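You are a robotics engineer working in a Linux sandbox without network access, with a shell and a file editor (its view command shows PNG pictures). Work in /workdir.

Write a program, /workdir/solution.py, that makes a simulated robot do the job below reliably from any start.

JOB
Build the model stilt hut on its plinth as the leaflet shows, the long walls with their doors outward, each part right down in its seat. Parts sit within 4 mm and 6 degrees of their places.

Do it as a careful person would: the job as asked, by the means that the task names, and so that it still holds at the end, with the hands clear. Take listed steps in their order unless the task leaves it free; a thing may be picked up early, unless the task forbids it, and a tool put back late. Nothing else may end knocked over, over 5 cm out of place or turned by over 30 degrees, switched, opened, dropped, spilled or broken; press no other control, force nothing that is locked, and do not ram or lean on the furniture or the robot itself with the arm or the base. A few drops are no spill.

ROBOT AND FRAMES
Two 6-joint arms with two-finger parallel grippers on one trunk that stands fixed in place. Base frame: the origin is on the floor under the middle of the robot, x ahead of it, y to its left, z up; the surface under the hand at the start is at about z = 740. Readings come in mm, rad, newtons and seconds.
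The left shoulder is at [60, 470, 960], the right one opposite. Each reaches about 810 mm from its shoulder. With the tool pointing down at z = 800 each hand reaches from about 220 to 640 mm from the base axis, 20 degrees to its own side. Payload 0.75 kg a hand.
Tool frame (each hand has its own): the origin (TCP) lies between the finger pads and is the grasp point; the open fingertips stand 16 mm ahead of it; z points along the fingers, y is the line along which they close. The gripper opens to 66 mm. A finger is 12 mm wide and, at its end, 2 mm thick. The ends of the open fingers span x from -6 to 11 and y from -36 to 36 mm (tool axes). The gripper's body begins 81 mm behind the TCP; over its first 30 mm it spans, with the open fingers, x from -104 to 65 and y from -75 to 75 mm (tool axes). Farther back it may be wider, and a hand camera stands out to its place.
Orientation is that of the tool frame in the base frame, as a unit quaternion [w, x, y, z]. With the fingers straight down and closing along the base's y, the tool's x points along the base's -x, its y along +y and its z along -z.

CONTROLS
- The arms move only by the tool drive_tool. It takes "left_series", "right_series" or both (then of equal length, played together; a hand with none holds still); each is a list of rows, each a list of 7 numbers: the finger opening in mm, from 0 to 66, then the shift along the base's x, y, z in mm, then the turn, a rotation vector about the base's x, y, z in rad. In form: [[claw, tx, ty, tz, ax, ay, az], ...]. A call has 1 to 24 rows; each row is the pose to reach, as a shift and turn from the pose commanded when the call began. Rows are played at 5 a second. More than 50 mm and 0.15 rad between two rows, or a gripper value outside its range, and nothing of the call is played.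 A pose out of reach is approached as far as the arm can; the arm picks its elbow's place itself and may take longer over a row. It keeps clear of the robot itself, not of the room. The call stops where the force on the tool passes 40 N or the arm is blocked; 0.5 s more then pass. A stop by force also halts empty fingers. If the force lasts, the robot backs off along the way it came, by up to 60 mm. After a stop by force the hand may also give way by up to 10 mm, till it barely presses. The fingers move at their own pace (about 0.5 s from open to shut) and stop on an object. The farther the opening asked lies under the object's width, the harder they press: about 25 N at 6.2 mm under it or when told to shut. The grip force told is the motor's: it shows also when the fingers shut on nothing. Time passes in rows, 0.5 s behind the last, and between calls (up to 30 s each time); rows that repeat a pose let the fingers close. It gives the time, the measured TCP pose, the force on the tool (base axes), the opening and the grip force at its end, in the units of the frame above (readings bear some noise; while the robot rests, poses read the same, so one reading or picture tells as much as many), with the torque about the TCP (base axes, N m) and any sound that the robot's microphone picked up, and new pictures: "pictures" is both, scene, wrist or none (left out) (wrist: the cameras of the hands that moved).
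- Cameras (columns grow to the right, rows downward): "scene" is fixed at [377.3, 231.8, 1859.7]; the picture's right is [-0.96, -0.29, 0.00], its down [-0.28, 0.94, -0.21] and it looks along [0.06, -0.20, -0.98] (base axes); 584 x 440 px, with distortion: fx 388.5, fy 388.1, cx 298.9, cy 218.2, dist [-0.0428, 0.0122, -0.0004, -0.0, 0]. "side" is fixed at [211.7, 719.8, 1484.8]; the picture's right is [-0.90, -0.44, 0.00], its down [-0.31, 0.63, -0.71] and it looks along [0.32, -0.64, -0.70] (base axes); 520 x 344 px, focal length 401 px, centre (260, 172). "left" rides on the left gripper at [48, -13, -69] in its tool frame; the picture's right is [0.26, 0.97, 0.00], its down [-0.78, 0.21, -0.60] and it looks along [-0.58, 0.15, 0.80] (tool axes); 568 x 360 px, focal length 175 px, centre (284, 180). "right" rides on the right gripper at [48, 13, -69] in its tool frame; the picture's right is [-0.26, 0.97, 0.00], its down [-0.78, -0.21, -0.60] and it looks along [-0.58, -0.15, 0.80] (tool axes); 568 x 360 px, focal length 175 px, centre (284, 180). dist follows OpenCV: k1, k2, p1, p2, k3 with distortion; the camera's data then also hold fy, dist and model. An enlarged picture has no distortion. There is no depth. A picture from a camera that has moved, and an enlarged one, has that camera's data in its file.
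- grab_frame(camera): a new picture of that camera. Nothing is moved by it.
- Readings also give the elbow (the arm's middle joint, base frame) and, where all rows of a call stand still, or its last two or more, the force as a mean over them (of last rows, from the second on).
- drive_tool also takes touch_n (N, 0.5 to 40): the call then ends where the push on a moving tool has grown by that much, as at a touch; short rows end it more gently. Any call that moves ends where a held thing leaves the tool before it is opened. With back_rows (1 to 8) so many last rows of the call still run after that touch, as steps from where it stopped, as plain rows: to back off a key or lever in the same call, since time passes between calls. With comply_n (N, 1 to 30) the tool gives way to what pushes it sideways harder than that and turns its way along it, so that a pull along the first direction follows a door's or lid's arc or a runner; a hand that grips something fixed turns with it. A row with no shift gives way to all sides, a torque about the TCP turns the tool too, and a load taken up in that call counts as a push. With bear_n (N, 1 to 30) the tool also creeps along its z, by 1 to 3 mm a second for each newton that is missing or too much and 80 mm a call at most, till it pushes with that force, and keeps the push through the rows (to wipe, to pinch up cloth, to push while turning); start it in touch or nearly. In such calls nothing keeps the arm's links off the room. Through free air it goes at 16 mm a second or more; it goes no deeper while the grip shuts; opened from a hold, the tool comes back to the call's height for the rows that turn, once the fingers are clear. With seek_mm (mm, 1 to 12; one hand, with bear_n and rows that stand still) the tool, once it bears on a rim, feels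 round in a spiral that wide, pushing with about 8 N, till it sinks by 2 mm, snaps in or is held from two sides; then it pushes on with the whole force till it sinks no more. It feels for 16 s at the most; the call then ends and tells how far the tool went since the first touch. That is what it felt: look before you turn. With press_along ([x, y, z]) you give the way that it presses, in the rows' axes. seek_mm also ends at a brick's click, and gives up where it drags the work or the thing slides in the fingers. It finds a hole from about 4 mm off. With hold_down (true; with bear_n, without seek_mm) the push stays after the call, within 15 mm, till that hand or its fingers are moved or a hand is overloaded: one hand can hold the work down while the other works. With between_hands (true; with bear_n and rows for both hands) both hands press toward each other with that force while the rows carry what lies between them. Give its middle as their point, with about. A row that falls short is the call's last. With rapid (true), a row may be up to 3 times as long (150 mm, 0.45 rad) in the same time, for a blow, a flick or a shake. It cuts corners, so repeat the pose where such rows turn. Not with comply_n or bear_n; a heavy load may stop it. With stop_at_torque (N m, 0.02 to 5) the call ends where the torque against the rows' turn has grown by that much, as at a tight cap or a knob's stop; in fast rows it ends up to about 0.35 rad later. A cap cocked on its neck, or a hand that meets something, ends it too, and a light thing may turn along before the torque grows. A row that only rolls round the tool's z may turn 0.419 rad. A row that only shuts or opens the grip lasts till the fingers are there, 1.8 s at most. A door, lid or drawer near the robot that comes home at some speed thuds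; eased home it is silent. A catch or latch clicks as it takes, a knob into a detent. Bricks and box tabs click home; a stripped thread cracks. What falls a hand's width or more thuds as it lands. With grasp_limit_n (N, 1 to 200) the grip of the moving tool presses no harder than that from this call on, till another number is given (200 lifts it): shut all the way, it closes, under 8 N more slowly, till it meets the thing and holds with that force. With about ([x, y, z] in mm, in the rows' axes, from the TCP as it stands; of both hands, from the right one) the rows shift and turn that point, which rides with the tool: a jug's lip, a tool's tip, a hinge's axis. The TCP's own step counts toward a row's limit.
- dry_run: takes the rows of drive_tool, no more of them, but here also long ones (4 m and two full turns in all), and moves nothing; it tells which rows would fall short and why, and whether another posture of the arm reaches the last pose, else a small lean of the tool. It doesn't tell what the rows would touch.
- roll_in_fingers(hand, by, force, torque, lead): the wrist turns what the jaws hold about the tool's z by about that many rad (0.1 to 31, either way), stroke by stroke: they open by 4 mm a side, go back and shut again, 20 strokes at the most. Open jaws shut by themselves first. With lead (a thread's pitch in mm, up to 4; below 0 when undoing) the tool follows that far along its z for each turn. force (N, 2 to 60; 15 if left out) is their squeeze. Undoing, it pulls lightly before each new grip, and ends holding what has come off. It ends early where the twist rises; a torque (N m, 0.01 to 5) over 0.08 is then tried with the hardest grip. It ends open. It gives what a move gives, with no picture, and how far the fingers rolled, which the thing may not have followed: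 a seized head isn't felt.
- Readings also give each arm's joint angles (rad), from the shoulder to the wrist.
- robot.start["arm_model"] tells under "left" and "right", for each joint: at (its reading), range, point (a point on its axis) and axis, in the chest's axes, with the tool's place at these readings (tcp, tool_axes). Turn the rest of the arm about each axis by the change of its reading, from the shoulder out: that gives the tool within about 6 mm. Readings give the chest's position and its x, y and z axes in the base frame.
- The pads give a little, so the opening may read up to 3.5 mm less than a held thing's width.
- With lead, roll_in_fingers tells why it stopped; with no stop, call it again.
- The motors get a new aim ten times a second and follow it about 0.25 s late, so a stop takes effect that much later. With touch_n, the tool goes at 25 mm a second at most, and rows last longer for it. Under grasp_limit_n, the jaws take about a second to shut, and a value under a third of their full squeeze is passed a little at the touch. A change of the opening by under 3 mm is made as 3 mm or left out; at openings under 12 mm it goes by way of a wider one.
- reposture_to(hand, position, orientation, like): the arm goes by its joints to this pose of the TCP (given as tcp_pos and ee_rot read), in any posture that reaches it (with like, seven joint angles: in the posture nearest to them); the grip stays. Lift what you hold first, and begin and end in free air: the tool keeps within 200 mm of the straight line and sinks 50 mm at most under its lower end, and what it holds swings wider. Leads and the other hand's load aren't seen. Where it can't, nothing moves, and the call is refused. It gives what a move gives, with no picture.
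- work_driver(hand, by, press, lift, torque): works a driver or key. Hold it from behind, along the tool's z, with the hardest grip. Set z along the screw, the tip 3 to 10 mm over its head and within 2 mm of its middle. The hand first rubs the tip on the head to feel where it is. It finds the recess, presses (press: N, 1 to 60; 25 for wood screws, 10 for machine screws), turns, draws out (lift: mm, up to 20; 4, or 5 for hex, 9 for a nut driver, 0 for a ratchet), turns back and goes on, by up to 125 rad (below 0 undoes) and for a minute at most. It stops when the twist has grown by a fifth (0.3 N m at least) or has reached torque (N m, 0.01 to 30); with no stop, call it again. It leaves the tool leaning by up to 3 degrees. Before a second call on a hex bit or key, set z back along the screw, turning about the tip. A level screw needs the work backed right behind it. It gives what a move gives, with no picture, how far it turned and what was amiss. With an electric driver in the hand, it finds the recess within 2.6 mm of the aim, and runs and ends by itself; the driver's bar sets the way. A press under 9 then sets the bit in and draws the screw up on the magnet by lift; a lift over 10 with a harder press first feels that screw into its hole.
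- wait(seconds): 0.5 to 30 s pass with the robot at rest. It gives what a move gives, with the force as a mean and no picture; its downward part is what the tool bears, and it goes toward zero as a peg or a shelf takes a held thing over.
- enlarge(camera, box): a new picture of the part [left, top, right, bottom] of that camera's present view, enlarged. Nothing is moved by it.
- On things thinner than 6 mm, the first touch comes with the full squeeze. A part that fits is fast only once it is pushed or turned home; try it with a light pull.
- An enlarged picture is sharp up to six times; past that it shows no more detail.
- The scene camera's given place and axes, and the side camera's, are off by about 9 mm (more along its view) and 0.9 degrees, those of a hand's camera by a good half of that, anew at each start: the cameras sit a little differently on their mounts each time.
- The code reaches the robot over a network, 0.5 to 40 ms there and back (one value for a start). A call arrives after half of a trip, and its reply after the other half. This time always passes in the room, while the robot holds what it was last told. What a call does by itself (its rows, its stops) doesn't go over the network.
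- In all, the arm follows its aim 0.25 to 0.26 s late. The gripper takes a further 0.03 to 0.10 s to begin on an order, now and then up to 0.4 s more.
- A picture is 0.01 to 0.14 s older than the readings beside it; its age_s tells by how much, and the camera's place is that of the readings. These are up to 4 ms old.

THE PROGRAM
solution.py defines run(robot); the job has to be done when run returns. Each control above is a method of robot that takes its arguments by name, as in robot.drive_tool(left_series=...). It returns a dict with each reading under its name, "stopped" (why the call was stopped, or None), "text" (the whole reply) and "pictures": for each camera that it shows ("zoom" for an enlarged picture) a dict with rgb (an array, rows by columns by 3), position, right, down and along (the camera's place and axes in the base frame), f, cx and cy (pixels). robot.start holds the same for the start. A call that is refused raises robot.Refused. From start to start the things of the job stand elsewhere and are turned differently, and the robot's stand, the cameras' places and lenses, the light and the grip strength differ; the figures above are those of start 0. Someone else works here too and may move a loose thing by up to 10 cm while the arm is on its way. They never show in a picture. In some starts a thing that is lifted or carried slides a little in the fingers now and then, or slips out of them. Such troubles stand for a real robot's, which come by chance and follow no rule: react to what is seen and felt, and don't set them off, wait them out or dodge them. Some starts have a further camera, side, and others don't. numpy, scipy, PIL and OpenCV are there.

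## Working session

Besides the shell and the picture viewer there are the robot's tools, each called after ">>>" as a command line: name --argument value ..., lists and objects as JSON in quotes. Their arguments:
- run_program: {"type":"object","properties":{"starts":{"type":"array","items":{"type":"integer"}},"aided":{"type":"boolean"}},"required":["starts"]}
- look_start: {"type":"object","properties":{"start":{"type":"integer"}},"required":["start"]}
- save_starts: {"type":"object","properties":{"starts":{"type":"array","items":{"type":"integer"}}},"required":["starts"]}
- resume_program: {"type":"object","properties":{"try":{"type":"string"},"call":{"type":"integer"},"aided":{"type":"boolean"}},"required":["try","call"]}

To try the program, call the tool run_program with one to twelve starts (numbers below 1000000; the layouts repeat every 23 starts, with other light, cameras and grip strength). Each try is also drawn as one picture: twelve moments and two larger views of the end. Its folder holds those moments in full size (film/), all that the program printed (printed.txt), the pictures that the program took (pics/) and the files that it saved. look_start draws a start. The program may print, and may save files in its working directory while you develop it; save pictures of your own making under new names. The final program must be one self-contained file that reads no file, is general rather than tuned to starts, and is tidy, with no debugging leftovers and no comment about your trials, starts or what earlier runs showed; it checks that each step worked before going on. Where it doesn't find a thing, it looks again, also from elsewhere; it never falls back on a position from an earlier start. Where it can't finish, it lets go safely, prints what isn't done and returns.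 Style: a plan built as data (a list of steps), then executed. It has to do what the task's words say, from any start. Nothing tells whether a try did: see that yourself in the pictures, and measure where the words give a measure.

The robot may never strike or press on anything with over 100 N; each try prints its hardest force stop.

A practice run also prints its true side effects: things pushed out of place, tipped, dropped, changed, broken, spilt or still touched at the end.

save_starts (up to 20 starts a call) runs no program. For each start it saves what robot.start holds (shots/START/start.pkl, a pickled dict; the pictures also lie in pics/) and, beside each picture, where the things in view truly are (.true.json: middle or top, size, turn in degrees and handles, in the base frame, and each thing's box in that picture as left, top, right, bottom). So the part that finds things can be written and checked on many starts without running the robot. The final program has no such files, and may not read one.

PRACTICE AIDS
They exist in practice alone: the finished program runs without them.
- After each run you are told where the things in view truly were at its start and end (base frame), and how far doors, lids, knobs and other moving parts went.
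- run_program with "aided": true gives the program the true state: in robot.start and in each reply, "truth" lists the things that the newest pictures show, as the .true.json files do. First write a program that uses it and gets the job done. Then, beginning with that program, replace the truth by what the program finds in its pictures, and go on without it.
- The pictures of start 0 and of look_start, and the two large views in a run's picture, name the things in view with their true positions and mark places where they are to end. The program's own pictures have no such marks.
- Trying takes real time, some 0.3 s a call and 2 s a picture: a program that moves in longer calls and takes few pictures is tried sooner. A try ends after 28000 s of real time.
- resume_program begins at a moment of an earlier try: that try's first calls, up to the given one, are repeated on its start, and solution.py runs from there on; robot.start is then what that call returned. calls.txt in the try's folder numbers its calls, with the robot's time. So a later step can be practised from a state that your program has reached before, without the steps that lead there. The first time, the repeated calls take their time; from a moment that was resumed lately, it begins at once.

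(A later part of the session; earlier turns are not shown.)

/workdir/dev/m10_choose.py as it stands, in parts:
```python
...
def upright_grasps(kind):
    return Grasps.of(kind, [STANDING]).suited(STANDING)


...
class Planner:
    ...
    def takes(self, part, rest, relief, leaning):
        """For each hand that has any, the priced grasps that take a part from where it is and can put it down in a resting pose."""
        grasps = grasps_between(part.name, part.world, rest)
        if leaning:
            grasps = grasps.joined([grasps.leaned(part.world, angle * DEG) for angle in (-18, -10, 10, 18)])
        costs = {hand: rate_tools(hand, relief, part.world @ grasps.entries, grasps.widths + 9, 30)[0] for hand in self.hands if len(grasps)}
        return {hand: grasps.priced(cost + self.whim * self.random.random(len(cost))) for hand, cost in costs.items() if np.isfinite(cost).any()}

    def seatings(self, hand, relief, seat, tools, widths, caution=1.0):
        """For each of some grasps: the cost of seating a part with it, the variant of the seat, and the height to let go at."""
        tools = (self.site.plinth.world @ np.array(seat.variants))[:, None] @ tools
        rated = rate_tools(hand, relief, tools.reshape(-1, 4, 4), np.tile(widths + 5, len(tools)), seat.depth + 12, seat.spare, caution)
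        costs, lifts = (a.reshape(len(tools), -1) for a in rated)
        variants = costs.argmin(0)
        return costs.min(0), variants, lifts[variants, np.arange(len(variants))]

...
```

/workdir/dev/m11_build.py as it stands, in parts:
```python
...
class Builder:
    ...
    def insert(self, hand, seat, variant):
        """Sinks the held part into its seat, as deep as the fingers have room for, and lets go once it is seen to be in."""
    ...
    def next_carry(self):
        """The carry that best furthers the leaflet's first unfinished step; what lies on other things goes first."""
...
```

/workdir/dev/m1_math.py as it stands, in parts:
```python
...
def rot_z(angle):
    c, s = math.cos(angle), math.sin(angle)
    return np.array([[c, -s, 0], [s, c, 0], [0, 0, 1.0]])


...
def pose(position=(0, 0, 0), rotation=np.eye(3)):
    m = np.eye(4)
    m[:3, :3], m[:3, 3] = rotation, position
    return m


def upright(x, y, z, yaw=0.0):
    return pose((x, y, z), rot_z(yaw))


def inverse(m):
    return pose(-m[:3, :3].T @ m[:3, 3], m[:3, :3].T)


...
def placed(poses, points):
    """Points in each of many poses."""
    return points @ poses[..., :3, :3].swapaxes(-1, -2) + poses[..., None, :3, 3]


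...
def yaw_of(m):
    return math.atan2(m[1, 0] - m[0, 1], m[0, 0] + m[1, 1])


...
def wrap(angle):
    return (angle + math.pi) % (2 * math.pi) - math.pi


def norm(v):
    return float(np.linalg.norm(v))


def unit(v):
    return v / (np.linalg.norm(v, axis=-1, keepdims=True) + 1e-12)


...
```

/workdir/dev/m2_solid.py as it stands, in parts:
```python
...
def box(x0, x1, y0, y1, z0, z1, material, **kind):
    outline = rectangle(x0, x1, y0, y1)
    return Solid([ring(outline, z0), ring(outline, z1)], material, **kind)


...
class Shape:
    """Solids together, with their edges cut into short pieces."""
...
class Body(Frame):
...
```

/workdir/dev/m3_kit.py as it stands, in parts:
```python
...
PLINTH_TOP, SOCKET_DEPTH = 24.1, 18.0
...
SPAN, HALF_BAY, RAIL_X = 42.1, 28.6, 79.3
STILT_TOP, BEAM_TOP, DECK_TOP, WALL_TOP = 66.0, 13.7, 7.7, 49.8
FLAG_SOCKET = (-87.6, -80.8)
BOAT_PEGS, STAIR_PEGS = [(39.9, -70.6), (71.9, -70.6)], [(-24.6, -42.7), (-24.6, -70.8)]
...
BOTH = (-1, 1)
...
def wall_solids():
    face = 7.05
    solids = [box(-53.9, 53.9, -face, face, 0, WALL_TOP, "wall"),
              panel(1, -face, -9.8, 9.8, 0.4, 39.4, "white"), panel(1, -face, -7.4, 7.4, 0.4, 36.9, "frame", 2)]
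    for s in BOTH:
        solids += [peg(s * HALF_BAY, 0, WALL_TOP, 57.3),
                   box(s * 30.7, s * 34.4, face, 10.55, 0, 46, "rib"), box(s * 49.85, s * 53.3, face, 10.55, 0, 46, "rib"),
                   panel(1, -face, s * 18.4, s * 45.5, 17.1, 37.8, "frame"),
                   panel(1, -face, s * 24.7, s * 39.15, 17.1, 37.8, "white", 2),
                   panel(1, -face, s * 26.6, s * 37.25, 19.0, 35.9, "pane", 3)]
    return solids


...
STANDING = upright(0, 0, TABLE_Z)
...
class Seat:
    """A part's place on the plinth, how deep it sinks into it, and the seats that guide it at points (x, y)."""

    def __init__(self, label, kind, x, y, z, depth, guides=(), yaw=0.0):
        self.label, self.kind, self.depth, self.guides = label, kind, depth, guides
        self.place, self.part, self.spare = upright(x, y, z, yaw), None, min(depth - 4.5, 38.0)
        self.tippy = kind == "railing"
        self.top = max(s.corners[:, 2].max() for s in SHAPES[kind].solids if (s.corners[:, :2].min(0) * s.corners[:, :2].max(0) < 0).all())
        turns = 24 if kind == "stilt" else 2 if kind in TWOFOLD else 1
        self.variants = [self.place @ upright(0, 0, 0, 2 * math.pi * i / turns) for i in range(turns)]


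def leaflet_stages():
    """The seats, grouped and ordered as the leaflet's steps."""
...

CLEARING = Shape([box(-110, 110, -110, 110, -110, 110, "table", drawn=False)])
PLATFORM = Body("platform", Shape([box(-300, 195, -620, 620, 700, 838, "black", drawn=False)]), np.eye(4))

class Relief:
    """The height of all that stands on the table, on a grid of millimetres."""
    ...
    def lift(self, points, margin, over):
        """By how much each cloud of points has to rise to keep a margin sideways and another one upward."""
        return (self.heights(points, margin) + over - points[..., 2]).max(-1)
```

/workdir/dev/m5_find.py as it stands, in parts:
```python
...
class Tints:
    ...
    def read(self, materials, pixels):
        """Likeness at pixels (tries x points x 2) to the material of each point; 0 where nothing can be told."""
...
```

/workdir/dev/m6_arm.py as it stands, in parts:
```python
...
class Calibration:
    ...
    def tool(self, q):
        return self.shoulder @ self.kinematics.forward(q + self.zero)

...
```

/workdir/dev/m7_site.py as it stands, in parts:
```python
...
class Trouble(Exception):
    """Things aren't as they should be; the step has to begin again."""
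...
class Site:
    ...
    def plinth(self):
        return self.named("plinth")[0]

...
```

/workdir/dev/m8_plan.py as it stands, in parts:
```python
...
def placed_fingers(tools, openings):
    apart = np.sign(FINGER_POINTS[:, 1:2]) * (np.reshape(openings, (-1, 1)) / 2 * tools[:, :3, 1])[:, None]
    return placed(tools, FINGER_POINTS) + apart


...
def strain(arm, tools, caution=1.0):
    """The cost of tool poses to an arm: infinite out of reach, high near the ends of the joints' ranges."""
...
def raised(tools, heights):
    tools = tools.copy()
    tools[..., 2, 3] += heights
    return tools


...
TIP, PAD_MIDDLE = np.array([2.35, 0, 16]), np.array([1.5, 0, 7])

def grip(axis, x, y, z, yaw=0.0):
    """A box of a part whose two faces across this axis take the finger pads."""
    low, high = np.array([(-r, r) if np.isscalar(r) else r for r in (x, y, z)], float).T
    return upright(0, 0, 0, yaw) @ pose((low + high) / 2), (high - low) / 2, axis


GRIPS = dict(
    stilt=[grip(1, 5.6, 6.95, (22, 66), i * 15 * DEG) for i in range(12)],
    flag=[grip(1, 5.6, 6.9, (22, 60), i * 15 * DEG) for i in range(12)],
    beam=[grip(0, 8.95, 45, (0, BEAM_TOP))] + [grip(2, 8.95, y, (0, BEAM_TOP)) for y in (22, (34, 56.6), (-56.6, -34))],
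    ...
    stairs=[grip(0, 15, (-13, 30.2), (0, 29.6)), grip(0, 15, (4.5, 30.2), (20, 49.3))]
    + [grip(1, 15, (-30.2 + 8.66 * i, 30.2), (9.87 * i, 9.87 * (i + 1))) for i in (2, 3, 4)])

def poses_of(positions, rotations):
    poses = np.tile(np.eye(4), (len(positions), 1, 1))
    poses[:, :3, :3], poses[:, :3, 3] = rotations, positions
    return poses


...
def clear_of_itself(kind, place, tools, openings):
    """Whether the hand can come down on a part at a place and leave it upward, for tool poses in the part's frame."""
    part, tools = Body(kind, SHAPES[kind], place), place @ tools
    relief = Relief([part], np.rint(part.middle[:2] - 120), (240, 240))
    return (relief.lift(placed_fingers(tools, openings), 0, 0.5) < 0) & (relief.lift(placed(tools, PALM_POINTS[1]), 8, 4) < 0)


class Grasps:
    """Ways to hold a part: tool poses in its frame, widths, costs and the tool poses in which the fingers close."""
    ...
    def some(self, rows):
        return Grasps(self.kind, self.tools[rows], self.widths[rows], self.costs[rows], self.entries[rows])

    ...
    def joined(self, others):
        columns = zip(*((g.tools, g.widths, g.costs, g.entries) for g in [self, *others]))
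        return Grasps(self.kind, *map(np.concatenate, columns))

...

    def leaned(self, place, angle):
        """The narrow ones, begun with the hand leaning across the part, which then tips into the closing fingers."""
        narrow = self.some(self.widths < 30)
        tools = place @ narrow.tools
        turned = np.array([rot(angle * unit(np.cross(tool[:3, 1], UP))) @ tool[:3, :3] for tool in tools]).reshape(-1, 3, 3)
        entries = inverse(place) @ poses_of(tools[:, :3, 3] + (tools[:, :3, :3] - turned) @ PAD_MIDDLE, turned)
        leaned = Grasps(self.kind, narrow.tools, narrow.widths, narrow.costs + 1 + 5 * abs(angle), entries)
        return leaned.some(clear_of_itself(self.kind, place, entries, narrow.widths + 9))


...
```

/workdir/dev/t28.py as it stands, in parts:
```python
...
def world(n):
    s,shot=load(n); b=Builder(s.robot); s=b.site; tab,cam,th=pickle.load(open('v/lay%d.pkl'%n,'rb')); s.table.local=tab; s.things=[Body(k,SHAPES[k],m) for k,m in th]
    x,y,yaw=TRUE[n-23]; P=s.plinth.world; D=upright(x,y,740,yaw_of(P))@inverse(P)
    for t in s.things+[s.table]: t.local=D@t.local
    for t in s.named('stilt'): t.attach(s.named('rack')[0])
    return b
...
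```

```bash
cd /workdir && awk '/^STEP 13/,/^STEP 14/' runs/032_start4/log.txt | grep -vE "crept|each|alone" | cut -c1-170; awk '/^STEP 12/,/^STEP 13/' runs/032_start4/log.txt | grep -vE "crept|alone" | head -50 | cut -c1-200
```

```text
STEP 13 rt_10_(wall) call 514
== front long wall right cost 3.4 tilt 51.0 at [15.96  0.   50.58]  t 501.5
  #81 look t506
  look wall [  0.8  355.16] all [  0.86 578.68] bias [-0.51  0.18  0.22  0.01 -0.05 -0.12] sd [0.72 0.71 0.05 0.05 0.05 0.21]
  hover 2.33 7.04
  hover 0.71 2.03
  hover 0.23 0.96
  #82 look t509
  look wall [  0.76 358.6 ] all [  0.88 549.6 ] bias [-0.57  0.07  0.14 -0.03  0.01 -0.06] sd [0.66 0.65 0.05 0.05 0.05 0.21]
  hover 1.37 10.32
  hover 0.41 5.41
  hover 1.41 1.46
  lower 5.46 [0.87 0.65 6.25] [ 0.53  0.11 -0.04] [ 1.8 -0.7  4.2] None
  lower 2.46 [0.11 0.75 2.76] [ 0.4  -0.1   0.01] [2.3 0.2 3.6] None
  lower -0.0 [ 0.61  0.36 -1.35] [ 0.09 -0.22 -0.37] [ 1.6 -0.4  3.8] None
  gripped 13.2 14.1 [ 0.97 -0.95  1.24  0.01 -0.    0.  ]
  #83 look t520
  look wall [  0.82 331.08] all [  0.93 809.4 ] bias [-0.18 -0.4   0.65  0.04 -0.09  0.1 ] sd [0.21 0.08 0.27 0.13 0.29 0.12]
  in hand [ 0.75  0.42 -0.27  0.3  -0.41 -1.84]
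  hover 0.64 -0.31
  #84 look t525
  look wall [  0.8  308.84] all [  0.9  873.68] bias [-0.24 -0.05  0.61  0.03 -0.05  0.18] sd [0.16 0.06 0.2  0.1  0.22 0.09]
  in hand [ 0.77  0.48 -0.33  0.31 -0.44 -1.9 ]
  hover 0.67 1.25
  lower 8.45 [1.76 1.39 7.98] [-0.72 -0.79 -0.32] [-16.5 -10.8  -0.2] None
  lower 5.18 [ 0.88  0.97 11.44] [-1.03 -0.38 -0.28] [-16.2 -10.    0.6] None
  #85 look t529
  look wall [  0.79 306.32] all [  0.91 853.76] bias [ 0.07 -0.08  0.44  0.12  0.05  0.08] sd [0.19 0.08 0.22 0.11 0.24 0.1 ]
  in hand [ 0.7   0.56 -0.35  0.36 -0.42 -1.93]
  rests 11.72 seen [[-0.4, 1.5, 10.4], [-0.4, 1.0, 12.1]] lift 0.0 guides [0.0, 0.0]
  #86 look t535
  look wall [  0.79 338.8 ] all [  0.93 849.8 ] bias [-0.04 -0.05  0.45  0.06  0.02  0.06] sd [0.16 0.08 0.19 0.11 0.21 0.09]
  in hand [ 0.68  0.52 -0.35  0.29 -0.36 -1.92]
  hover 1.54 -0.08
  #87 look t539
  look wall [  0.81 304.4 ] all [  0.91 875.96] bias [-0.65 -0.01  0.17  0.02 -0.07  0.08] sd [0.14 0.06 0.16 0.09 0.18 0.08]
  in hand [ 0.67  0.53 -0.37  0.31 -0.36 -1.92]
  hover 0.84 6.47
  hover 1.32 3.01
  hover 2.12 -5.89
  hover 1.92 -2.65
  hover 0.83 3.8
  lower 11.0 [ 0.03  0.57 13.39] [ 0.7  -0.21 -0.12] [10.   7.   0.1] None
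  lower 8.0 [ 0.43  1.15 15.11] [ 0.92 -0.5   0.04] [-4.3 -2.9  1.4] None
  #88 look t549
  look wall [  0.8  304.32] all [  0.9  874.92] bias [ 0.04 -0.46  0.81 -0.1   0.08  0.12] sd [0.19 0.08 0.22 0.11 0.24 0.09]
  in hand [ 0.63  0.58 -0.37  0.37 -0.35 -1.91]
  rests 14.88 seen [[-1.3, 1.0, 14.6], [-1.3, 1.3, 13.6]] lift 0.0 guides [0.0, 0.0]
  #89 look t552
  look wall [  0.79 323.08] all [  0.93 836.6 ] bias [-0.01 -0.28  0.5  -0.09  0.03  0.09] sd [0.16 0.08 0.18 0.1  0.2  0.1 ]
  in hand [ 0.71  0.46 -0.35  0.32 -0.35 -1.82]
  hover 1.04 10.07
  hover 1.25 8.27
  hover 0.55 7.79
  #90 look t558
  look wall [  0.8  289.88] all [  0.84 587.04] bias [ 0.51 -0.21  0.93 -0.14  0.06  0.16] sd [0.14 0.07 0.16 0.09 0.18 0.09]
  in hand [ 0.7   0.46 -0.34  0.36 -0.34 -1.8 ]
  hover 1.35 9.06
  hover 1.88 5.82
  hover 1.54 4.98
  hover 0.58 1.14
  lower 8.34 [ 1.81 -0.32 11.11] [-0.07 -0.32  0.03] [2.5 1.9 0.8] None
  lower 5.34 [-0.25 -0.46  3.92] [-0.08  0.3   0.22] [5.8 4.2 0.8] None
  lower 0.93 [-0.79 -0.29  1.93] [-0.03  0.51  0.07] [-8.  -5.9 -0.1] None
  lower -1.5 [-0.    0.51  1.93] [0.26 0.25 0.16] [-16.9  -9.6   0.3] None
  lower -3.0 [0.31 0.53 1.11] [0.27 0.23 0.28] [-16.3 -11.8   1.1] None
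  lower -4.5 [ 0.51  0.56 -0.43] [0.27 0.23 0.33] [-15.4 -10.1   1.6] None
  lower -6.0 [ 0.64  0.89 -0.26] [0.38 0.25 0.31] [-15.6 -11.1   3.5] None
  #91 look t577
  look wall [  0.76 296.6 ] all [  0.92 823.6 ] bias [ 0.04  0.34 -0.08  0.08  0.02  0.12] sd [0.19 0.09 0.21 0.11 0.23 0.1 ]
  in hand [ 0.69  0.45 -0.29  0.42 -0.29 -1.73]
  rests -0.37 seen [[-0.1, 0.1, 1.1], [-0.1, 0.1, 0.4]] lift 0.0 guides [0.0, 0.0]
  #92 look t587
  look wall [  0.69 315.2 ] all [  0.91 966.72] bias [ 0.31  0.31 -0.2   0.08  0.02  0.05] sd [0.4  0.28 0.28 0.22 0.23 0.18]
  seated 0.69 [-0.26 -0.4   0.2  -0.5  -0.17 -0.09]
STEP 14 art_11_(end) call 588
STEP 12 art_9_(wall) call 422
== RELAY wall right cost 5.76 tilt 0.0 at [ 2.   0.  50.8]  t 416.3
  #68 look t416
  each []
  look wall [  0.77 408.92] all [  0.89 874.28] bias [ 0.76  0.55 -0.47  0.17 -0.1  -0.02] sd [0.71 0.67 0.05 0.05 0.05 0.22]
  hover 0.69 8.04
  hover 0.44 3.32
  hover 0.78 -1.58
  hover 0.79 -2.04
  hover 1.57 -1.85
  hover 0.77 -1.71
  #69 look t420
  each []
  look wall [  0.79 440.4 ] all [  0.91 892.72] bias [ 0.97  0.57 -0.12  0.19 -0.03 -0.08] sd [0.65 0.62 0.05 0.05 0.05 0.21]
  hover 0.56 11.5
  hover 0.34 4.55
  hover 0.55 -0.89
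  lower 3.11 [-0.57 -0.58  1.73] [-0.72  0.91 -0.03] [-2.2 -3.3  2.6] None
  lower -0.0 [ 0.11 -0.01 -0.49] [-0.54  0.78  0.02] [-1.8 -1.6  3.8] None
  gripped 13.0 14.1 [-0.58 -1.16  0.6  -0.01  0.01  0.  ]
  #70 look t429
  each [('end', False, 0.02, 181)]
  look wall [  0.76 298.64] all [  0.54 457.64] bias [ 0.05 -0.05 -0.17  0.19 -0.12 -0.01] sd [0.4  0.16 0.55 0.19 0.45 0.17]
  in hand [  0.19   0.14 -11.45   0.05  -0.52   0.1 ]
  hover 1.75 -0.47
  #71 look t432
  each [('deck', True, 0.49, 10), ('end', False, 0.02, 169)]
  look wall [  0.83 307.8 ] all [  0.56 451.04] bias [ 0.14  0.26 -0.1   0.1  -0.17 -0.  ] sd [0.3  0.11 0.4  0.13 0.34 0.12]
  in hand [  0.05   0.09 -11.66   0.05  -0.37   0.05]
  hover 0.57 3.47
  hover 2.88 -2.21
  hover 1.12 0.07
  lower -0.73 [-0.26  0.01  0.31] [ 0.81 -0.87 -0.05] [ 8.9 15.6 -2.9] None
  lower -2.23 [-0.15  0.18 -0.  ] [ 0.97 -0.95 -0.05] [ 7.3 12.  -0.4] None
  lower -3.73 [ 0.32  0.33 -0.15] [ 1.38 -1.28 -0.14] [ 7.2 11.5  1.6] None
  lower -5.23 [ 0.44  0.55 -0.21] [ 1.92 -1.59 -0.12] [ 5.3 10.1  4.2] None
  rests -0.09
  #72 look t440
  each [('deck', True, 0.54, 18), ('end', False, 0.02, 157)]
  look wall [  0.8  442.24] all [  0.61 512.6 ] bias [ 0.33  0.21  0.2   0.05 -0.1  -0.02] sd [0.73 0.69 0.05 0.05 0.05 0.22]
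== suspects ['end']
  plinth 1.32 [-0.16 -0.11 -0.04 -0.07  0.02  0.51]
  gone end [372.91 -46.11 740.  ] -0.44
end [(np.float64(0.93), 338, 29, 761, 90), (np.float64(0.81), 338, 29, 761, 90), (np.float64(0.75), 594, -207, 833, 180)]
  #73 review t455
== examine end [337.92  29.07 760.65]
  #74 look t462
  each []
  look end [  0.71 117.12] all [  0.86 837.88] bias [ 0.33 -0.21 -0.1  -0.07  0.06  0.07] sd [1.13 2.04 0.82 1.75 1.08 0.71]
== back long wall left cost 2.71 tilt 40.0 at [-7.39  0.   51.78]  t 463.5
```

```bash
cd /workdir && python3 - <<'E'
import re,glob
import numpy as np
for f in sorted(glob.glob('runs/0[123]*/log.txt')):
    prev=None; title=''
    for line in open(f):
        if line.startswith('=='): prev=np.zeros(6); title=line.strip()[:40]
        m=re.match(r'\s*in hand \[(.*)\]',line)
        if m and prev is not None:
            v=np.array([float(x) for x in m.group(1).split()])
            if len(v)==6:
                if np.linalg.norm((v-prev)[:3])>4.5 or np.linalg.norm((v-prev)[3:])>6: print(f[5:18],title,(v-prev).round(1))
                prev=v
E
grep -l "left the tool" runs/*/log.txt; grep -c "left the tool" runs/*/log.txt | grep -v ":0"
```

```text
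029_start16/l == front long wall  right cost 1.01 lift [-4.   0.  -5.8 -0.1  0.1  0.2]
031_start7/lo == railing right touch [ 0.   22.11 31.9 [ 0.1 -0.4  4.7 -0.4 -0.1 -0. ]
032_start4/lo == RELAY wall right cost 5.76 tilt 0.0 a [  0.2   0.1 -11.4   0.   -0.5   0.1]
032_start4/lo == left end wall left cost 1.44 tilt 23. [ 0.1 -6.   2.2 -6.8 -0.1 -0. ]
runs/030_start7/log.txt
runs/032_start4/log.txt
runs/030_start7/log.txt:1
runs/032_start4/log.txt:1
```

```bash
cd /workdir && cat dev/t31.py; echo ------; cat dev/t28.py; ls v/lay*.pkl | wc -l
```

```text
"offline: plinth displacement study"
import sys; sys.path.insert(0,'/workdir/dev')
from t28 import *
import m8_plan
GRIPS['stairs']+=[grip(1,15,(-30.2+8.66*i,30.2),(9.87*i,9.87*(i+1))) for i in (2,3,4)]
def options():
    b=world(23); P=Body('plinth',SHAPES['plinth'],upright(500,0,740)); built=[P]; out=[]
    for stage in b.stages:
        for seat in stage:
            if seat.kind in('stilt',): continue
            g=b.planner.grasps_of(seat.kind)
            mates=[Body(s.kind,SHAPES[s.kind],s.place,P) for s in stage if s is not seat and seat.kind not in ('deck','wall','roof')]
            rel=Relief(built+mates); tools=(P.world@np.array(seat.variants))[:,None]@g.tools; n=len(tools); tools=tools.reshape(-1,4,4); op=np.tile(np.minimum(g.widths+5,66),n)
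            need=np.maximum(rel.lift(placed_fingers(tools,op),2,1.0),rel.lift(placed(tools,PALM_POINTS[1]),8,4))
            ok=need<=seat.spare; out.append((seat,inverse(P.world)@tools[ok],np.tile(g.costs,n)[ok]+0.5*(need[ok]>0)))
        built+=[Body(s.kind,SHAPES[s.kind],s.place,P) for s in stage]
    return out
OPT=options()
def cost(b,P):
    return np.array([min((np.maximum(strain(h,P@t),strain(h,raised(P@t,s.depth+12)))+c).min() for h in b.hands) for s,t,c in OPT])
def one(n):
    b=world(n); P=b.site.plinth.world; c=cost(b,P); txt='%d (%d,%d,%d) '%(n-23,*P[:2,3],yaw_of(P)/DEG)+' '.join('%s%.1f'%(s.kind[:2],x) for (s,_,_),x in zip(OPT,c) if x>2.8)
    if c.max()>4:
        for name,moves in (('shift',[(40*math.cos(a),40*math.sin(a),0) for a in np.arange(90,271,22.5)*DEG]),('turn',[(0,0,t) for t in(-22,-11,11,22)]),('both',[(40*math.cos(a),40*math.sin(a),t) for a in np.arange(90,271,45)*DEG for t in(-22,-11,11,22)])):
            r=sorted((cost(b,pose(P[:3,3]+(x,y,0),rot_z(t*DEG)@P[:3,:3])).max(),round(x),round(y),t) for x,y,t in moves)
            txt+='\n      %s '%name+' '.join('%.1f(%d,%d,%d)'%e for e in r[:3])
    return txt
if __name__=='__main__':
    ns=[int(a)+23 for a in sys.argv[1:]] or range(23,46)
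    with mp.Pool(2) as p:
        for r in p.imap(one,ns): print(r,flush=True)
------
"offline: plan all carries on a layout"
import sys; sys.path.insert(0,'/workdir/dev')
from t22 import *
from m11_build import *
TRUE=[(528,5,0),(474,-74,0),(572,59,0),(469,-38,0),(522,50,0),(531,44,0),(541,-27,0),(492,90,0),(542,-121,0),(577,-20,0),(546,-51,0),(507,-75,0),(540,-84,0),(548,-25,0),(478,-70,0),(485,-102,0),(419,25,0),(477,76,0),(458,73,0),(546,-133,0),(484,24,0),(577,30,0),(581,-11,0)]
def world(n):
    s,shot=load(n); b=Builder(s.robot); s=b.site; tab,cam,th=pickle.load(open('v/lay%d.pkl'%n,'rb')); s.table.local=tab; s.things=[Body(k,SHAPES[k],m) for k,m in th]
    x,y,yaw=TRUE[n-23]; P=s.plinth.world; D=upright(x,y,740,yaw_of(P))@inverse(P)
    for t in s.things+[s.table]: t.local=D@t.local
    for t in s.named('stilt'): t.attach(s.named('rack')[0])
    return b
def plan_all(b):
    P=b.site.plinth; out=''
    for k in range(50):
        if all(s.part for s in b.seats): break
        try: c=b.next_carry()
        except Trouble as e:
            seat=next(s for s in b.seats if not s.part); out+=' !!'+seat.kind
            l=[p for p in b.loose if p.name==seat.kind]
            if l: b.site.things.remove(l[0])
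            else: out+='(missing)'
            seat.part=Body(seat.kind,SHAPES[seat.kind],seat.place,P); b.site.things.append(seat.part); continue
        out+=' %s%s%s%.0f'%(c.part.name[:2],'' if c.seat else '>',c.hand.name[0].upper(),c.cost)+('' if np.allclose(c.grasp,c.entry) else '/')
        c.part.local=c.place; c.part.parent=P if c.seat else None
        if c.seat: c.seat.part=c.part
    return out
def one(n):
    b=world(n); P=b.site.plinth; t=time.time(); out=plan_all(b)
    return '%d (%d,%d,%d) t%.0f'%(n-23,*P.world[:2,3],yaw_of(P.world)/DEG,time.time()-t)+out
if __name__=='__main__':
    ns=[int(a)+23 for a in sys.argv[1:]] or range(23,46)
    with mp.Pool(2) as p:
        for r in p.imap(one,ns): print(r,flush=True)
23
```

```bash
cd /workdir && time python3 dev/t28.py 2>&1 | cut -c1-220
```

```text
0 (528,5,-96) t7 stL2 stR2 stL1 stL2 beL2 beL4 de>L9 deR4 deL5 waR3 waR2 en>R6 enL2 enR3 ra>R7 raL3 raR5 roR4 ro>R7 roR2 st>L7 stL1 boR2 flL1
1 (474,-74,83) t6 stR1 stR2 stL1 stL2 beL2 be>L6 beR1 deL4 deL4 waR0 waR0 enR1 enR1 raR3 raR1 roR1 roR2 !!boat !!stairs fl>L5 flR1
2 (572,58,-90) t12 stL2 stL4 stL1 stL2 beL2 beL3 deL3 !!deck wa>R6 waL2 en>R4 ra>R5 en>R4 ra>R5 !!wall en>R6 enL2 en>R8 enL4 ra>R7 raL3 raR4 ro>R5 roL2 !!roof stL1 boR3 flL1
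3 (469,-38,-87) t5 stR2 stL2 stL2 stL1 be>L6 beR1 beL4/ deL3 deL4 waR1 waR1 enR1 enR3 raR2 raR4 roR1 roR2 stL2 !!boat(missing) flL1
4 (522,50,-85) t5 stL2 stL1 stL1 stL1 beL3 beL2 deL3 deL3 wa>R6 waL2 waR4 enR4 en>R5 enL1 raR3 ra>R6 raL2 roR3 ro>R6 roL2 stL1 boR2 flL1
5 (530,44,-91) t6 stL2 stL3 stL1 stL1 beL1 beL3 deL4 deL4 wa>R8 waL4 waR3 en>R5 enL2 enR4 ra>R7 raL2 raR3 roL3 ro>R8 roR4 st>L6 stL1 boR2 flL1
6 (541,-27,-92) t6 stL3 stR2 stL1 stL2 beL2 beR2 de>L9 deR4 deL7 waR4 waR2 en>R7 enL3 enR3 ra>R8 raL3 raR2 roR3 roR3 st>L6 stL1 boR1 flL1
7 (492,90,-87) t5 stL1 stL1 stL1 stL1 beL1 beL1 deL2 deL3 waL2 waL1 enL3 en>R4 enL1 raL3 ra>R6 raL2 ro>R5 roL1 ro>R5 roL2 stL1 !!boat(missing) flL1
8 (541,-121,-91) t5 stR2 stR2 stR2 stR3 beR1 be>L5 beR1 de>L8 deR3 de>L9 deR3 waR2 waR1 enR3 enR1 raR3 raR2 roR2 roR2 st>L6 stR1 boR1 flL1
9 (576,-20,-90) t8 stL4 stR3 stL2 stR3 beL3 beR2 deL6 !!deck waR3 ra>R5 en>R4 ro>R4 !!wall en>R8 enL4 enR4 ra>R8 raL4 raR3 ro>R7 roL4 roR5 stL3 boR2 flL1
10 (546,-51,-84) t7 stR2 stL3 stR3 stL2 beR2 beL4 deL4 !!deck wa>R11 waL7 waR2 enR2 en>R7 enR3 raR2 raR8/ roR1 roL4 boR1 !!stairs flL1
11 (506,-75,-89) t5 stR2 stL3 stL3 stL2 be>L6 beR1 beL5 deL5 st>L5 !!deck waR2 waR1 enR1 enR5 raR2 raR4 roR1 roR3 st>L6 stL2 boR1 flL1
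12 (539,-84,1) t7 stR1 stR2 stR1 stL1 be>L6 beR3 beL3 deL4 st>L5 !!deck waR1 waR1 enR4 enR1 raR6 raR2 roR2 roR2 boR2 st>L5 stR1 fl>L4 flR1
13 (548,-24,-90) t6 stL3 stR3 stL1 stR2 beL2 beR2 deL4 st>L4 !!deck waR7 waR3 enL4 enR3 ra>R8 raL3 raR2 roR3 roR4 stL1 boR1 flL1
14 (478,-70,-90) t4 stR2 stR1 stL1 stL2 beR1 be>L6 beR2 deL5 deL5 waR1 waR1 enR2 enR1 raR3 raR3 roR2 roR4/ stR2 boR1 flL1
15 (485,-102,-92) t5 stR1 stR1 stR1 stR2 beR3 beR3 de>L7 deR3 deL6 waR1 waR0 enR1 enR1 raR3 raR1 roR1 roR2 st>L9 stL3 boR1 flR1
16 (419,25,-167) t4 stL1 stL1 stL1 stL1 beL1 beL2 deL3 deL3 waR1 waR1 enR3 enR1 raR4 raR1 roR1 roR2 stL1 boR4 flL1
17 (477,76,175) t5 stL1 stL1 stL1 stL1 beL2 beL3/ deL1 deL3 waL3 waL1 enR4 enR3 raR4 raR2 roR2 roL2 stL2 bo>R5 boL2 fl>L6 flL2
18 (458,73,-89) t5 stL1 stL1 stL1 stL1 beL1 beL1 deL2 deL3 wa>R4 waL1 waL2 enR3 !!end(missing) raR3 ra>R6 raL1 roR3 ro>R5 roL1 stL1 boR1 flL1
19 (546,-133,96) t5 stR1 stR1 stR1 stR1 beR2 be>L6 beR1 de>L8 deR3 deL6 waR1 waR0 enR1 enR1 raR1 raR2 roR1 roR2 !!boat !!stairs !!flag(missing)
20 (483,24,-89) t4 stL2 stL1 stL1 stL1 beR2 beL1 deL3 deL4 waR3 waR2 enR3 en>R5 enL1 raR2 ra>R6 raL2 roR2 roR3 stL1 boR2 flL1
21 (576,29,-89) t10 stL6 stL2 stL2 stL1 beL5 beL3 deL4 !!deck waR6 ra>R5 bo>R4 !!wall enR5 en>R7 enL3 raR4 ra>R9 raL3 ro>R9 roL4 ro>R9 roL4 st>L6 stL1 boR2 flL1
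22 (581,-10,-104) t67 stL5 stR3 stL2 stL3 beL3 beL6 fl>L4 st>L4 fl>L4 fl>L4 fl>L4 fl>L4 fl>L4 fl>L4 fl>L4 fl>L4 fl>L4 fl>L4 fl>L4 fl>L4 fl>L4 fl>L4 fl>L4 fl>L4 fl>L4 fl>L4 fl>L4 fl>L4 fl>L4 fl>L4 fl>L4 fl>L4 fl>L4 fl>L4 
real	2m9.413s
user	3m14.211s
sys	0m4.830s
```

View /workdir/start0/pics/000_scene.png

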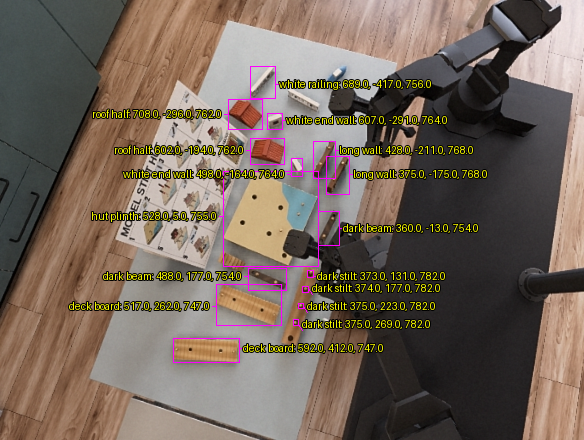

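```bash
cd /workdir && cat > dev/t34.py <<'E'
"offline: why a seat can't be filled"
import sys; sys.path.insert(0,'/workdir/dev')
from t28 import *
def why(b,seat):
    pl=b.planner; out=[]
    for part in [p for p in b.loose if p.name==seat.kind]:
        relief=b.hands[0].relief(part); g=upright_grasps(seat.kind)
        fin=[pl.seatings(h,relief,seat,g.tools,g.widths)[0].min() for h in b.hands]
        tk=pl.takes(part,STANDING,relief,True)
        free=pl.takes(part,STANDING,Relief([]),True)
        out.append('%s at %s yaw %d finals %s takes %s alone %s'%(seat.label,part.world[:2,3].round(),yaw_of(part.world)/DEG,np.round(fin,1),{h.name:len(v) for h,v in tk.items()},{h.name:len(v) for h,v in free.items()}))
    return '\n   '.join(out)
def one(n):
    b=world(n); P=b.site.plinth; out='%d'%(n-23); asides=0
    for k in range(45):
        if all(s.part for s in b.seats): break
        try:
            c=b.next_carry(); seat=next(s for s in b.seats if not s.part)
            if c.part.name not in (seat.kind,'boat','stairs') or (c.part.name=='stairs' and seat.kind not in('boat','stairs')): raise Trouble()
        except Trouble as e:
            seat=next(s for s in b.seats if not s.part); out+='\n   '+why(b,seat)
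            l=[p for p in b.loose if p.name==seat.kind]
            if l: b.site.things.remove(l[0])
            seat.part=Body(seat.kind,SHAPES[seat.kind],seat.place,P); b.site.things.append(seat.part); continue
        c.part.local=c.place; c.part.parent=P if c.seat else None
        if c.seat: c.seat.part=c.part
    return out
if __name__=='__main__':
    ns=[int(a)+23 for a in sys.argv[1:]] or range(23,46)
    with mp.Pool(2) as p:
        for r in p.imap(one,ns): print(r,flush=True)
E
python3 dev/t34.py 1 2 9 10 11 12 13 19 21 22
```

```text
1
   boat at [ 395. -462.] yaw 104 finals [inf inf] takes {'right': 286} alone {'right': 286}
   stairs at [637.  -1.] yaw 8 finals [inf inf] takes {} alone {}
2
   back deck board at [773. 350.] yaw 179 finals [inf inf] takes {'left': 12} alone {'left': 21}
   back long wall at [ 512. -172.] yaw -5 finals [inf inf] takes {'right': 1488} alone {'right': 1489}
   right roof half at [ 726. -302.] yaw 0 finals [inf inf] takes {'right': 238} alone {'right': 238}
9
   back deck board at [702. 239.] yaw 11 finals [inf inf] takes {'left': 30} alone {'left': 41}
   back long wall at [ 501. -236.] yaw -109 finals [inf inf] takes {'right': 1512} alone {'right': 1803}
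10
   back deck board at [522. 197.] yaw -12 finals [inf inf] takes {'left': 115} alone {'left': 147}
   stairs at [705. 222.] yaw -158 finals [1.6 0.4] takes {} alone {}
11
   back deck board at [579. 266.] yaw 157 finals [inf 2.1] takes {'left': 42} alone {'left': 42}
12
   front deck board at [626. 349.] yaw 51 finals [inf 1.7] takes {'left': 131} alone {'left': 131}
13
   back deck board at [526. 200.] yaw -18 finals [inf 3.7] takes {'left': 97} alone {'left': 111}
19
   boat at [ 400. -515.] yaw 34 finals [inf inf] takes {'right': 268} alone {'right': 268}
   stairs at [675. 193.] yaw -176 finals [inf inf] takes {'left': 120} alone {'left': 120}
   
21
   back deck board at [731. 395.] yaw 138 finals [inf inf] takes {'left': 43} alone {'left': 43}
   back long wall at [ 408. -231.] yaw -75 finals [inf inf] takes {'left': 19, 'right': 2194} alone {'left': 23, 'right': 2406}
22
   front deck board at [568. 416.] yaw 28 finals [inf 0.7] takes {'left': 160} alone {'left': 169}
   front deck board at [583. 292.] yaw 179 finals [inf 0.7] takes {'left': 54} alone {'left': 138}
   back deck board at [583. 292.] yaw 179 finals [inf 2.9] takes {'left': 54} alone {'left': 138}
```

```bash
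cd /workdir && cat > dev/t35.py <<'E'
"offline: plinth displacement study, strokes"
import sys; sys.path.insert(0,'/workdir/dev')
from t28 import *
def options():
    P=Body('plinth',SHAPES['plinth'],upright(500,0,740)); built=[P]; out=[]
    for stage in leaflet_stages():
        for seat in stage:
            if seat.kind in('stilt',): continue
            g=upright_grasps(seat.kind)
            mates=[Body(s.kind,SHAPES[s.kind],s.place,P) for s in stage if s is not seat and (seat.kind not in ('deck','wall','roof') or stage.index(s)>stage.index(seat))]
            mates=[Body(s.kind,SHAPES[s.kind],s.place,P) for s in stage if s is not seat and seat.kind not in ('deck','wall','roof')]
            rel=Relief(built+mates); tools=(P.world@np.array(seat.variants))[:,None]@g.tools; n=len(tools); tools=tools.reshape(-1,4,4); op=np.tile(np.minimum(g.widths+5,66),n)
            need=np.maximum(rel.lift(placed_fingers(tools,op),2,1.0),rel.lift(placed(tools,PALM_POINTS[1]),8,4))
            ok=need<=seat.spare; c=(np.tile(g.costs,n)+0.5*(need>0))[ok]; gg=Grasps('',inverse(P.world)@tools[ok],c,c)
            out.append((seat,gg.tools,gg.costs))
        built+=[Body(s.kind,SHAPES[s.kind],s.place,P) for s in stage]
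    return out
OPT=options()
def cost(b,P):
    return np.array([min((np.maximum(strain(h,P@t),strain(h,raised(P@t,s.depth+12)))+c).min() for h in b.hands) for s,t,c in OPT])
def dragged(P,peg,shift,c=150):
    for _ in range(10):
        r=(P[:3,:3]@peg)[:2]; rp=np.array([-r[1],r[0]]); d=shift/10; w=rp@d/(c*c+r@r); v=d-w*rp
        P=pose(P[:3,3]+(*v,0),rot_z(w)@P[:3,:3])
    return P
def one(n):
    b=world(n); P=b.site.plinth.world; c=cost(b,P); txt='%d (%d,%d,%d) '%(n-23,*P[:2,3],yaw_of(P)/DEG)+' '.join('%s%.1f'%(s.kind[:2],x) for (s,_,_),x in zip(OPT,c) if x>2.8)
    if c.max()>3.8:
        for lim in (44,70,100):
            r=[]
            for k,peg in enumerate(BOAT_PEGS+STAIR_PEGS):
                for a in np.arange(90,271,15)*DEG:
                    d=np.array([math.cos(a),math.sin(a)]); Q=dragged(P,np.r_[peg,0],d*lim); Q=dragged(P,np.r_[peg,0],d*lim*lim/norm(Q[:2,3]-P[:2,3]))
                    cc=cost(b,Q); r.append((cc.max(),OPT[cc.argmax()][0].kind[:2],k,round(a/DEG),round(wrap(yaw_of(Q)-yaw_of(P))/DEG)))
            r.sort(); txt+='\n      %d '%lim+' '.join('%.1f%s(p%d,%d,%d)'%e for e in r[:3])
            if r[0][0]<3.8: break
    return txt
if __name__=='__main__':
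    print([len(o[1]) for o in OPT])
    ns=[int(a)+23 for a in sys.argv[1:]] or range(23,46)
    with mp.Pool(2) as p:
        for r in p.imap(one,ns): print(r,flush=True)
E
time python3 dev/t35.py
```

```text
[848, 848, 464, 464, 544, 544, 836, 836, 388, 388, 1212, 1212, 32, 178, 207]
0 (528,5,-96) de3.1
1 (474,-74,83) boinf stinf
      44 1.8bo(p0,180,3) 2.0st(p1,180,6) 2.1bo(p1,195,4)
2 (572,58,-90) deinf wainf
      44 2.3de(p2,180,2) 2.3de(p3,180,2) 2.4de(p3,195,4)
3 (469,-38,-87) 
4 (522,50,-85) 
5 (530,44,-91) de3.2
6 (541,-27,-92) de3.5 wa2.8
7 (492,90,-87) 
8 (541,-121,-91) 
9 (576,-20,-90) de3.0 deinf wainf
      44 2.6de(p1,165,-8) 2.6de(p1,180,-6) 2.7de(p1,150,-10)
10 (546,-51,-84) deinf wa5.3
      44 2.0ra(p1,165,-9) 2.1de(p1,150,-11) 2.1ra(p1,180,-7)
11 (506,-75,-89) 
12 (539,-84,1) ra5.0
      44 2.1ra(p1,210,-11) 2.1ra(p1,225,-11) 2.1ra(p0,210,-9)
13 (548,-24,-90) de5.5 wa4.1
      44 2.0de(p1,180,-6) 2.0de(p1,165,-8) 2.1de(p1,195,-4)
14 (478,-70,-90) 
15 (485,-102,-92) 
16 (419,25,-167) 
17 (477,76,175) 
18 (458,73,-89) 
19 (546,-133,96) boinf stinf
      44 infbo(p0,90,6) infbo(p0,105,8) infbo(p0,180,5)
      70 infbo(p0,195,5) infbo(p0,210,1) infbo(p0,225,-2)
      100 2.1st(p0,180,12) 2.2bo(p1,195,14) 2.4bo(p0,195,7)
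20 (483,24,-89) 
21 (576,29,-89) deinf wainf
      44 2.8de(p2,180,2) 2.8de(p3,195,4) 2.8de(p2,165,1)
22 (581,-10,-104) de4.0 wa3.4
      44 2.2ra(p1,180,-4) 2.2ra(p1,165,-6) 2.2de(p1,195,-2)
real	0m7.247s
user	0m11.996s
sys	0m0.188s
```

```bash
cd /workdir && mkdir -p bak/r032 && cp dev/m*.py bak/r032/ && python3 - <<'E'
import re
def sub(f,a,b,n=1):
    s=open(f).read(); assert a in s,(f,a[:60]); open(f,'w').write(s.replace(a,b,n))
# ---- kit
f='dev/m3_kit.py'
sub(f,'''        self.tippy = kind == "railing"
''','''        self.tippy, self.push = kind == "railing", dict(railing=3.0, end=4.0).get(kind, 6.5)
        self.gates = [(depth, (9.0, 0.9)), (RIB_TOP, (0.8, 9.0))] if kind == "end" else [(depth, (1.4, 1.4))]
''')
sub(f,'''    """A part's place on the plinth, how deep it sinks into it, and the seats that guide it at points (x, y)."""
''','''    """A part's place on the plinth, how deep it sinks into it, and the seats that guide it at points (x, y).

    On its way down the part passes gates: a height and the play along x and y there."""
''')
sub(f,'STILT_TOP, BEAM_TOP, DECK_TOP, WALL_TOP = 66.0, 13.7, 7.7, 49.8','STILT_TOP, BEAM_TOP, DECK_TOP, WALL_TOP, RIB_TOP = 66.0, 13.7, 7.7, 49.8, 46.0')
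sub(f,'''                   box(s * 30.7, s * 34.4, face, 10.55, 0, 46, "rib"), box(s * 49.85, s * 53.3, face, 10.55, 0, 46, "rib"),
''','''                   box(s * 30.7, s * 34.4, face, 10.55, 0, RIB_TOP, "rib"),
                   box(s * 49.85, s * 53.3, face, 10.55, 0, RIB_TOP, "rib"),
''')
sub(f,'''CLEARING = Shape([box(-110, 110, -110, 110, -110, 110, "table", drawn=False)])
''','''CLEARING = Shape([box(-110, 110, -110, 110, 0, 50, "table", drawn=False)])
HANDOVER = Body("handover", Shape([box(250, 420, -130, 130, 0, 50, "table", drawn=False)]), STANDING)
''')
# ---- plan
f='dev/m8_plan.py'
sub(f,'''def grip(axis, x, y, z, yaw=0.0):
    """A box of a part whose two faces across this axis take the finger pads."""
    low, high = np.array([(-r, r) if np.isscalar(r) else r for r in (x, y, z)], float).T
    return upright(0, 0, 0, yaw) @ pose((low + high) / 2), (high - low) / 2, axis
''','''def grip(axis, x, y, z, yaw=0.0, at=(0, 0)):
    """A box of a part whose two faces across this axis take the finger pads."""
    low, high = np.array([(-r, r) if np.isscalar(r) else r for r in (x, y, z)], float).T
    return upright(*at, 0, yaw) @ pose((low + high) / 2), (high - low) / 2, axis
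''')
sub(f,'''GRIPS = dict(
''','''GRIPS = dict(
    plinth=[grip(1, 4.5, 4, (PLINTH_TOP, PLINTH_TOP + 7), i * 30 * DEG, at) for i in range(6) for at in BOAT_PEGS + STAIR_PEGS],
''')
sub(f,'for i in (2, 3, 4)])','for i in range(2, 7)])')
sub(f,'''    def leaned(self, place, angle):
        """The narrow ones, begun with the hand leaning across the part, which then tips into the closing fingers."""
        narrow = self.some(self.widths < 30)
        tools = place @ narrow.tools
        turned = np.array([rot(angle * unit(np.cross(tool[:3, 1], UP))) @ tool[:3, :3] for tool in tools]).reshape(-1, 3, 3)
        entries = inverse(place) @ poses_of(tools[:, :3, 3] + (tools[:, :3, :3] - turned) @ PAD_MIDDLE, turned)
        leaned = Grasps(self.kind, narrow.tools, narrow.widths, narrow.costs + 1 + 5 * abs(angle), entries)
        return leaned.some(clear_of_itself(self.kind, place, entries, narrow.widths + 9))
''','''    def askew(self, place, lean, twist):
        """The narrow ones, begun with the hand leaning across the part or twisted; the closing fingers draw it into line."""
        narrow = self.some(self.widths < (20 if twist else 30))
        tools = place @ narrow.tools
        turned = np.array([rot_z(twist) @ rot(lean * unit(np.cross(r[:, 1], UP))) @ r for r in tools[:, :3, :3]]).reshape(-1, 3, 3)
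        entries = inverse(place) @ poses_of(tools[:, :3, 3] + (tools[:, :3, :3] - turned) @ PAD_MIDDLE, turned)
        askew = Grasps(self.kind, narrow.tools, narrow.widths, narrow.costs + 1 + 5 * abs(lean) + 5 * abs(twist), entries)
        return askew.some(clear_of_itself(self.kind, place, entries, narrow.widths + 9 + 18 * abs(twist)))
''')
f='dev/m10_choose.py'
sub(f,'''            grasps = grasps.joined([grasps.leaned(part.world, angle * DEG) for angle in (-18, -10, 10, 18)])
''','''            grasps = grasps.joined([grasps.askew(part.world, s * lean * DEG, s * twist * DEG)
                                    for lean, twist in ((10, 0), (18, 0), (0, 14), (0, 26)) for s in BOTH])
''')
E
sed -i 's/leaning/askew/g' dev/m10_choose.py; cat > dev/t36.py <<'E'
import sys; sys.path.insert(0,'/workdir/dev')
from t28 import *
g=upright_grasps('plinth'); print(len(g),np.unique(np.round(np.arccos(-g.tools[:,2,2])/DEG)),g.costs.min(),g.costs.max())
for n in range(23,46):
    b=world(n); out=''
    for part in b.loose:
        a=b.planner.takes(part,STANDING,Relief([]),False)
        if not a:
            tk=b.planner.takes(part,STANDING,Relief([]),True)
            out+=' %s%s %s'%(part.name,part.world[:2,3].round(),{h.name:round(v.costs.min(),1) for h,v in tk.items()})
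    print(n-23,out)
E
python3 dev/t36.py
```

```text
612 [ 0. 12. 23. 32. 40. 46. 51. 57.] 3.3653100703020646 10.316544016244377
0 
1  stairs[637.  -1.] {'left': np.float64(6.7), 'right': np.float64(7.9)}
2 
3 
4 
5 
6 
7 
8 
9 
10  stairs[705. 222.] {'left': np.float64(5.2)}
11 
12 
13 
14 
15 
16 
17 
18 
19 
20 
21 
22 
```

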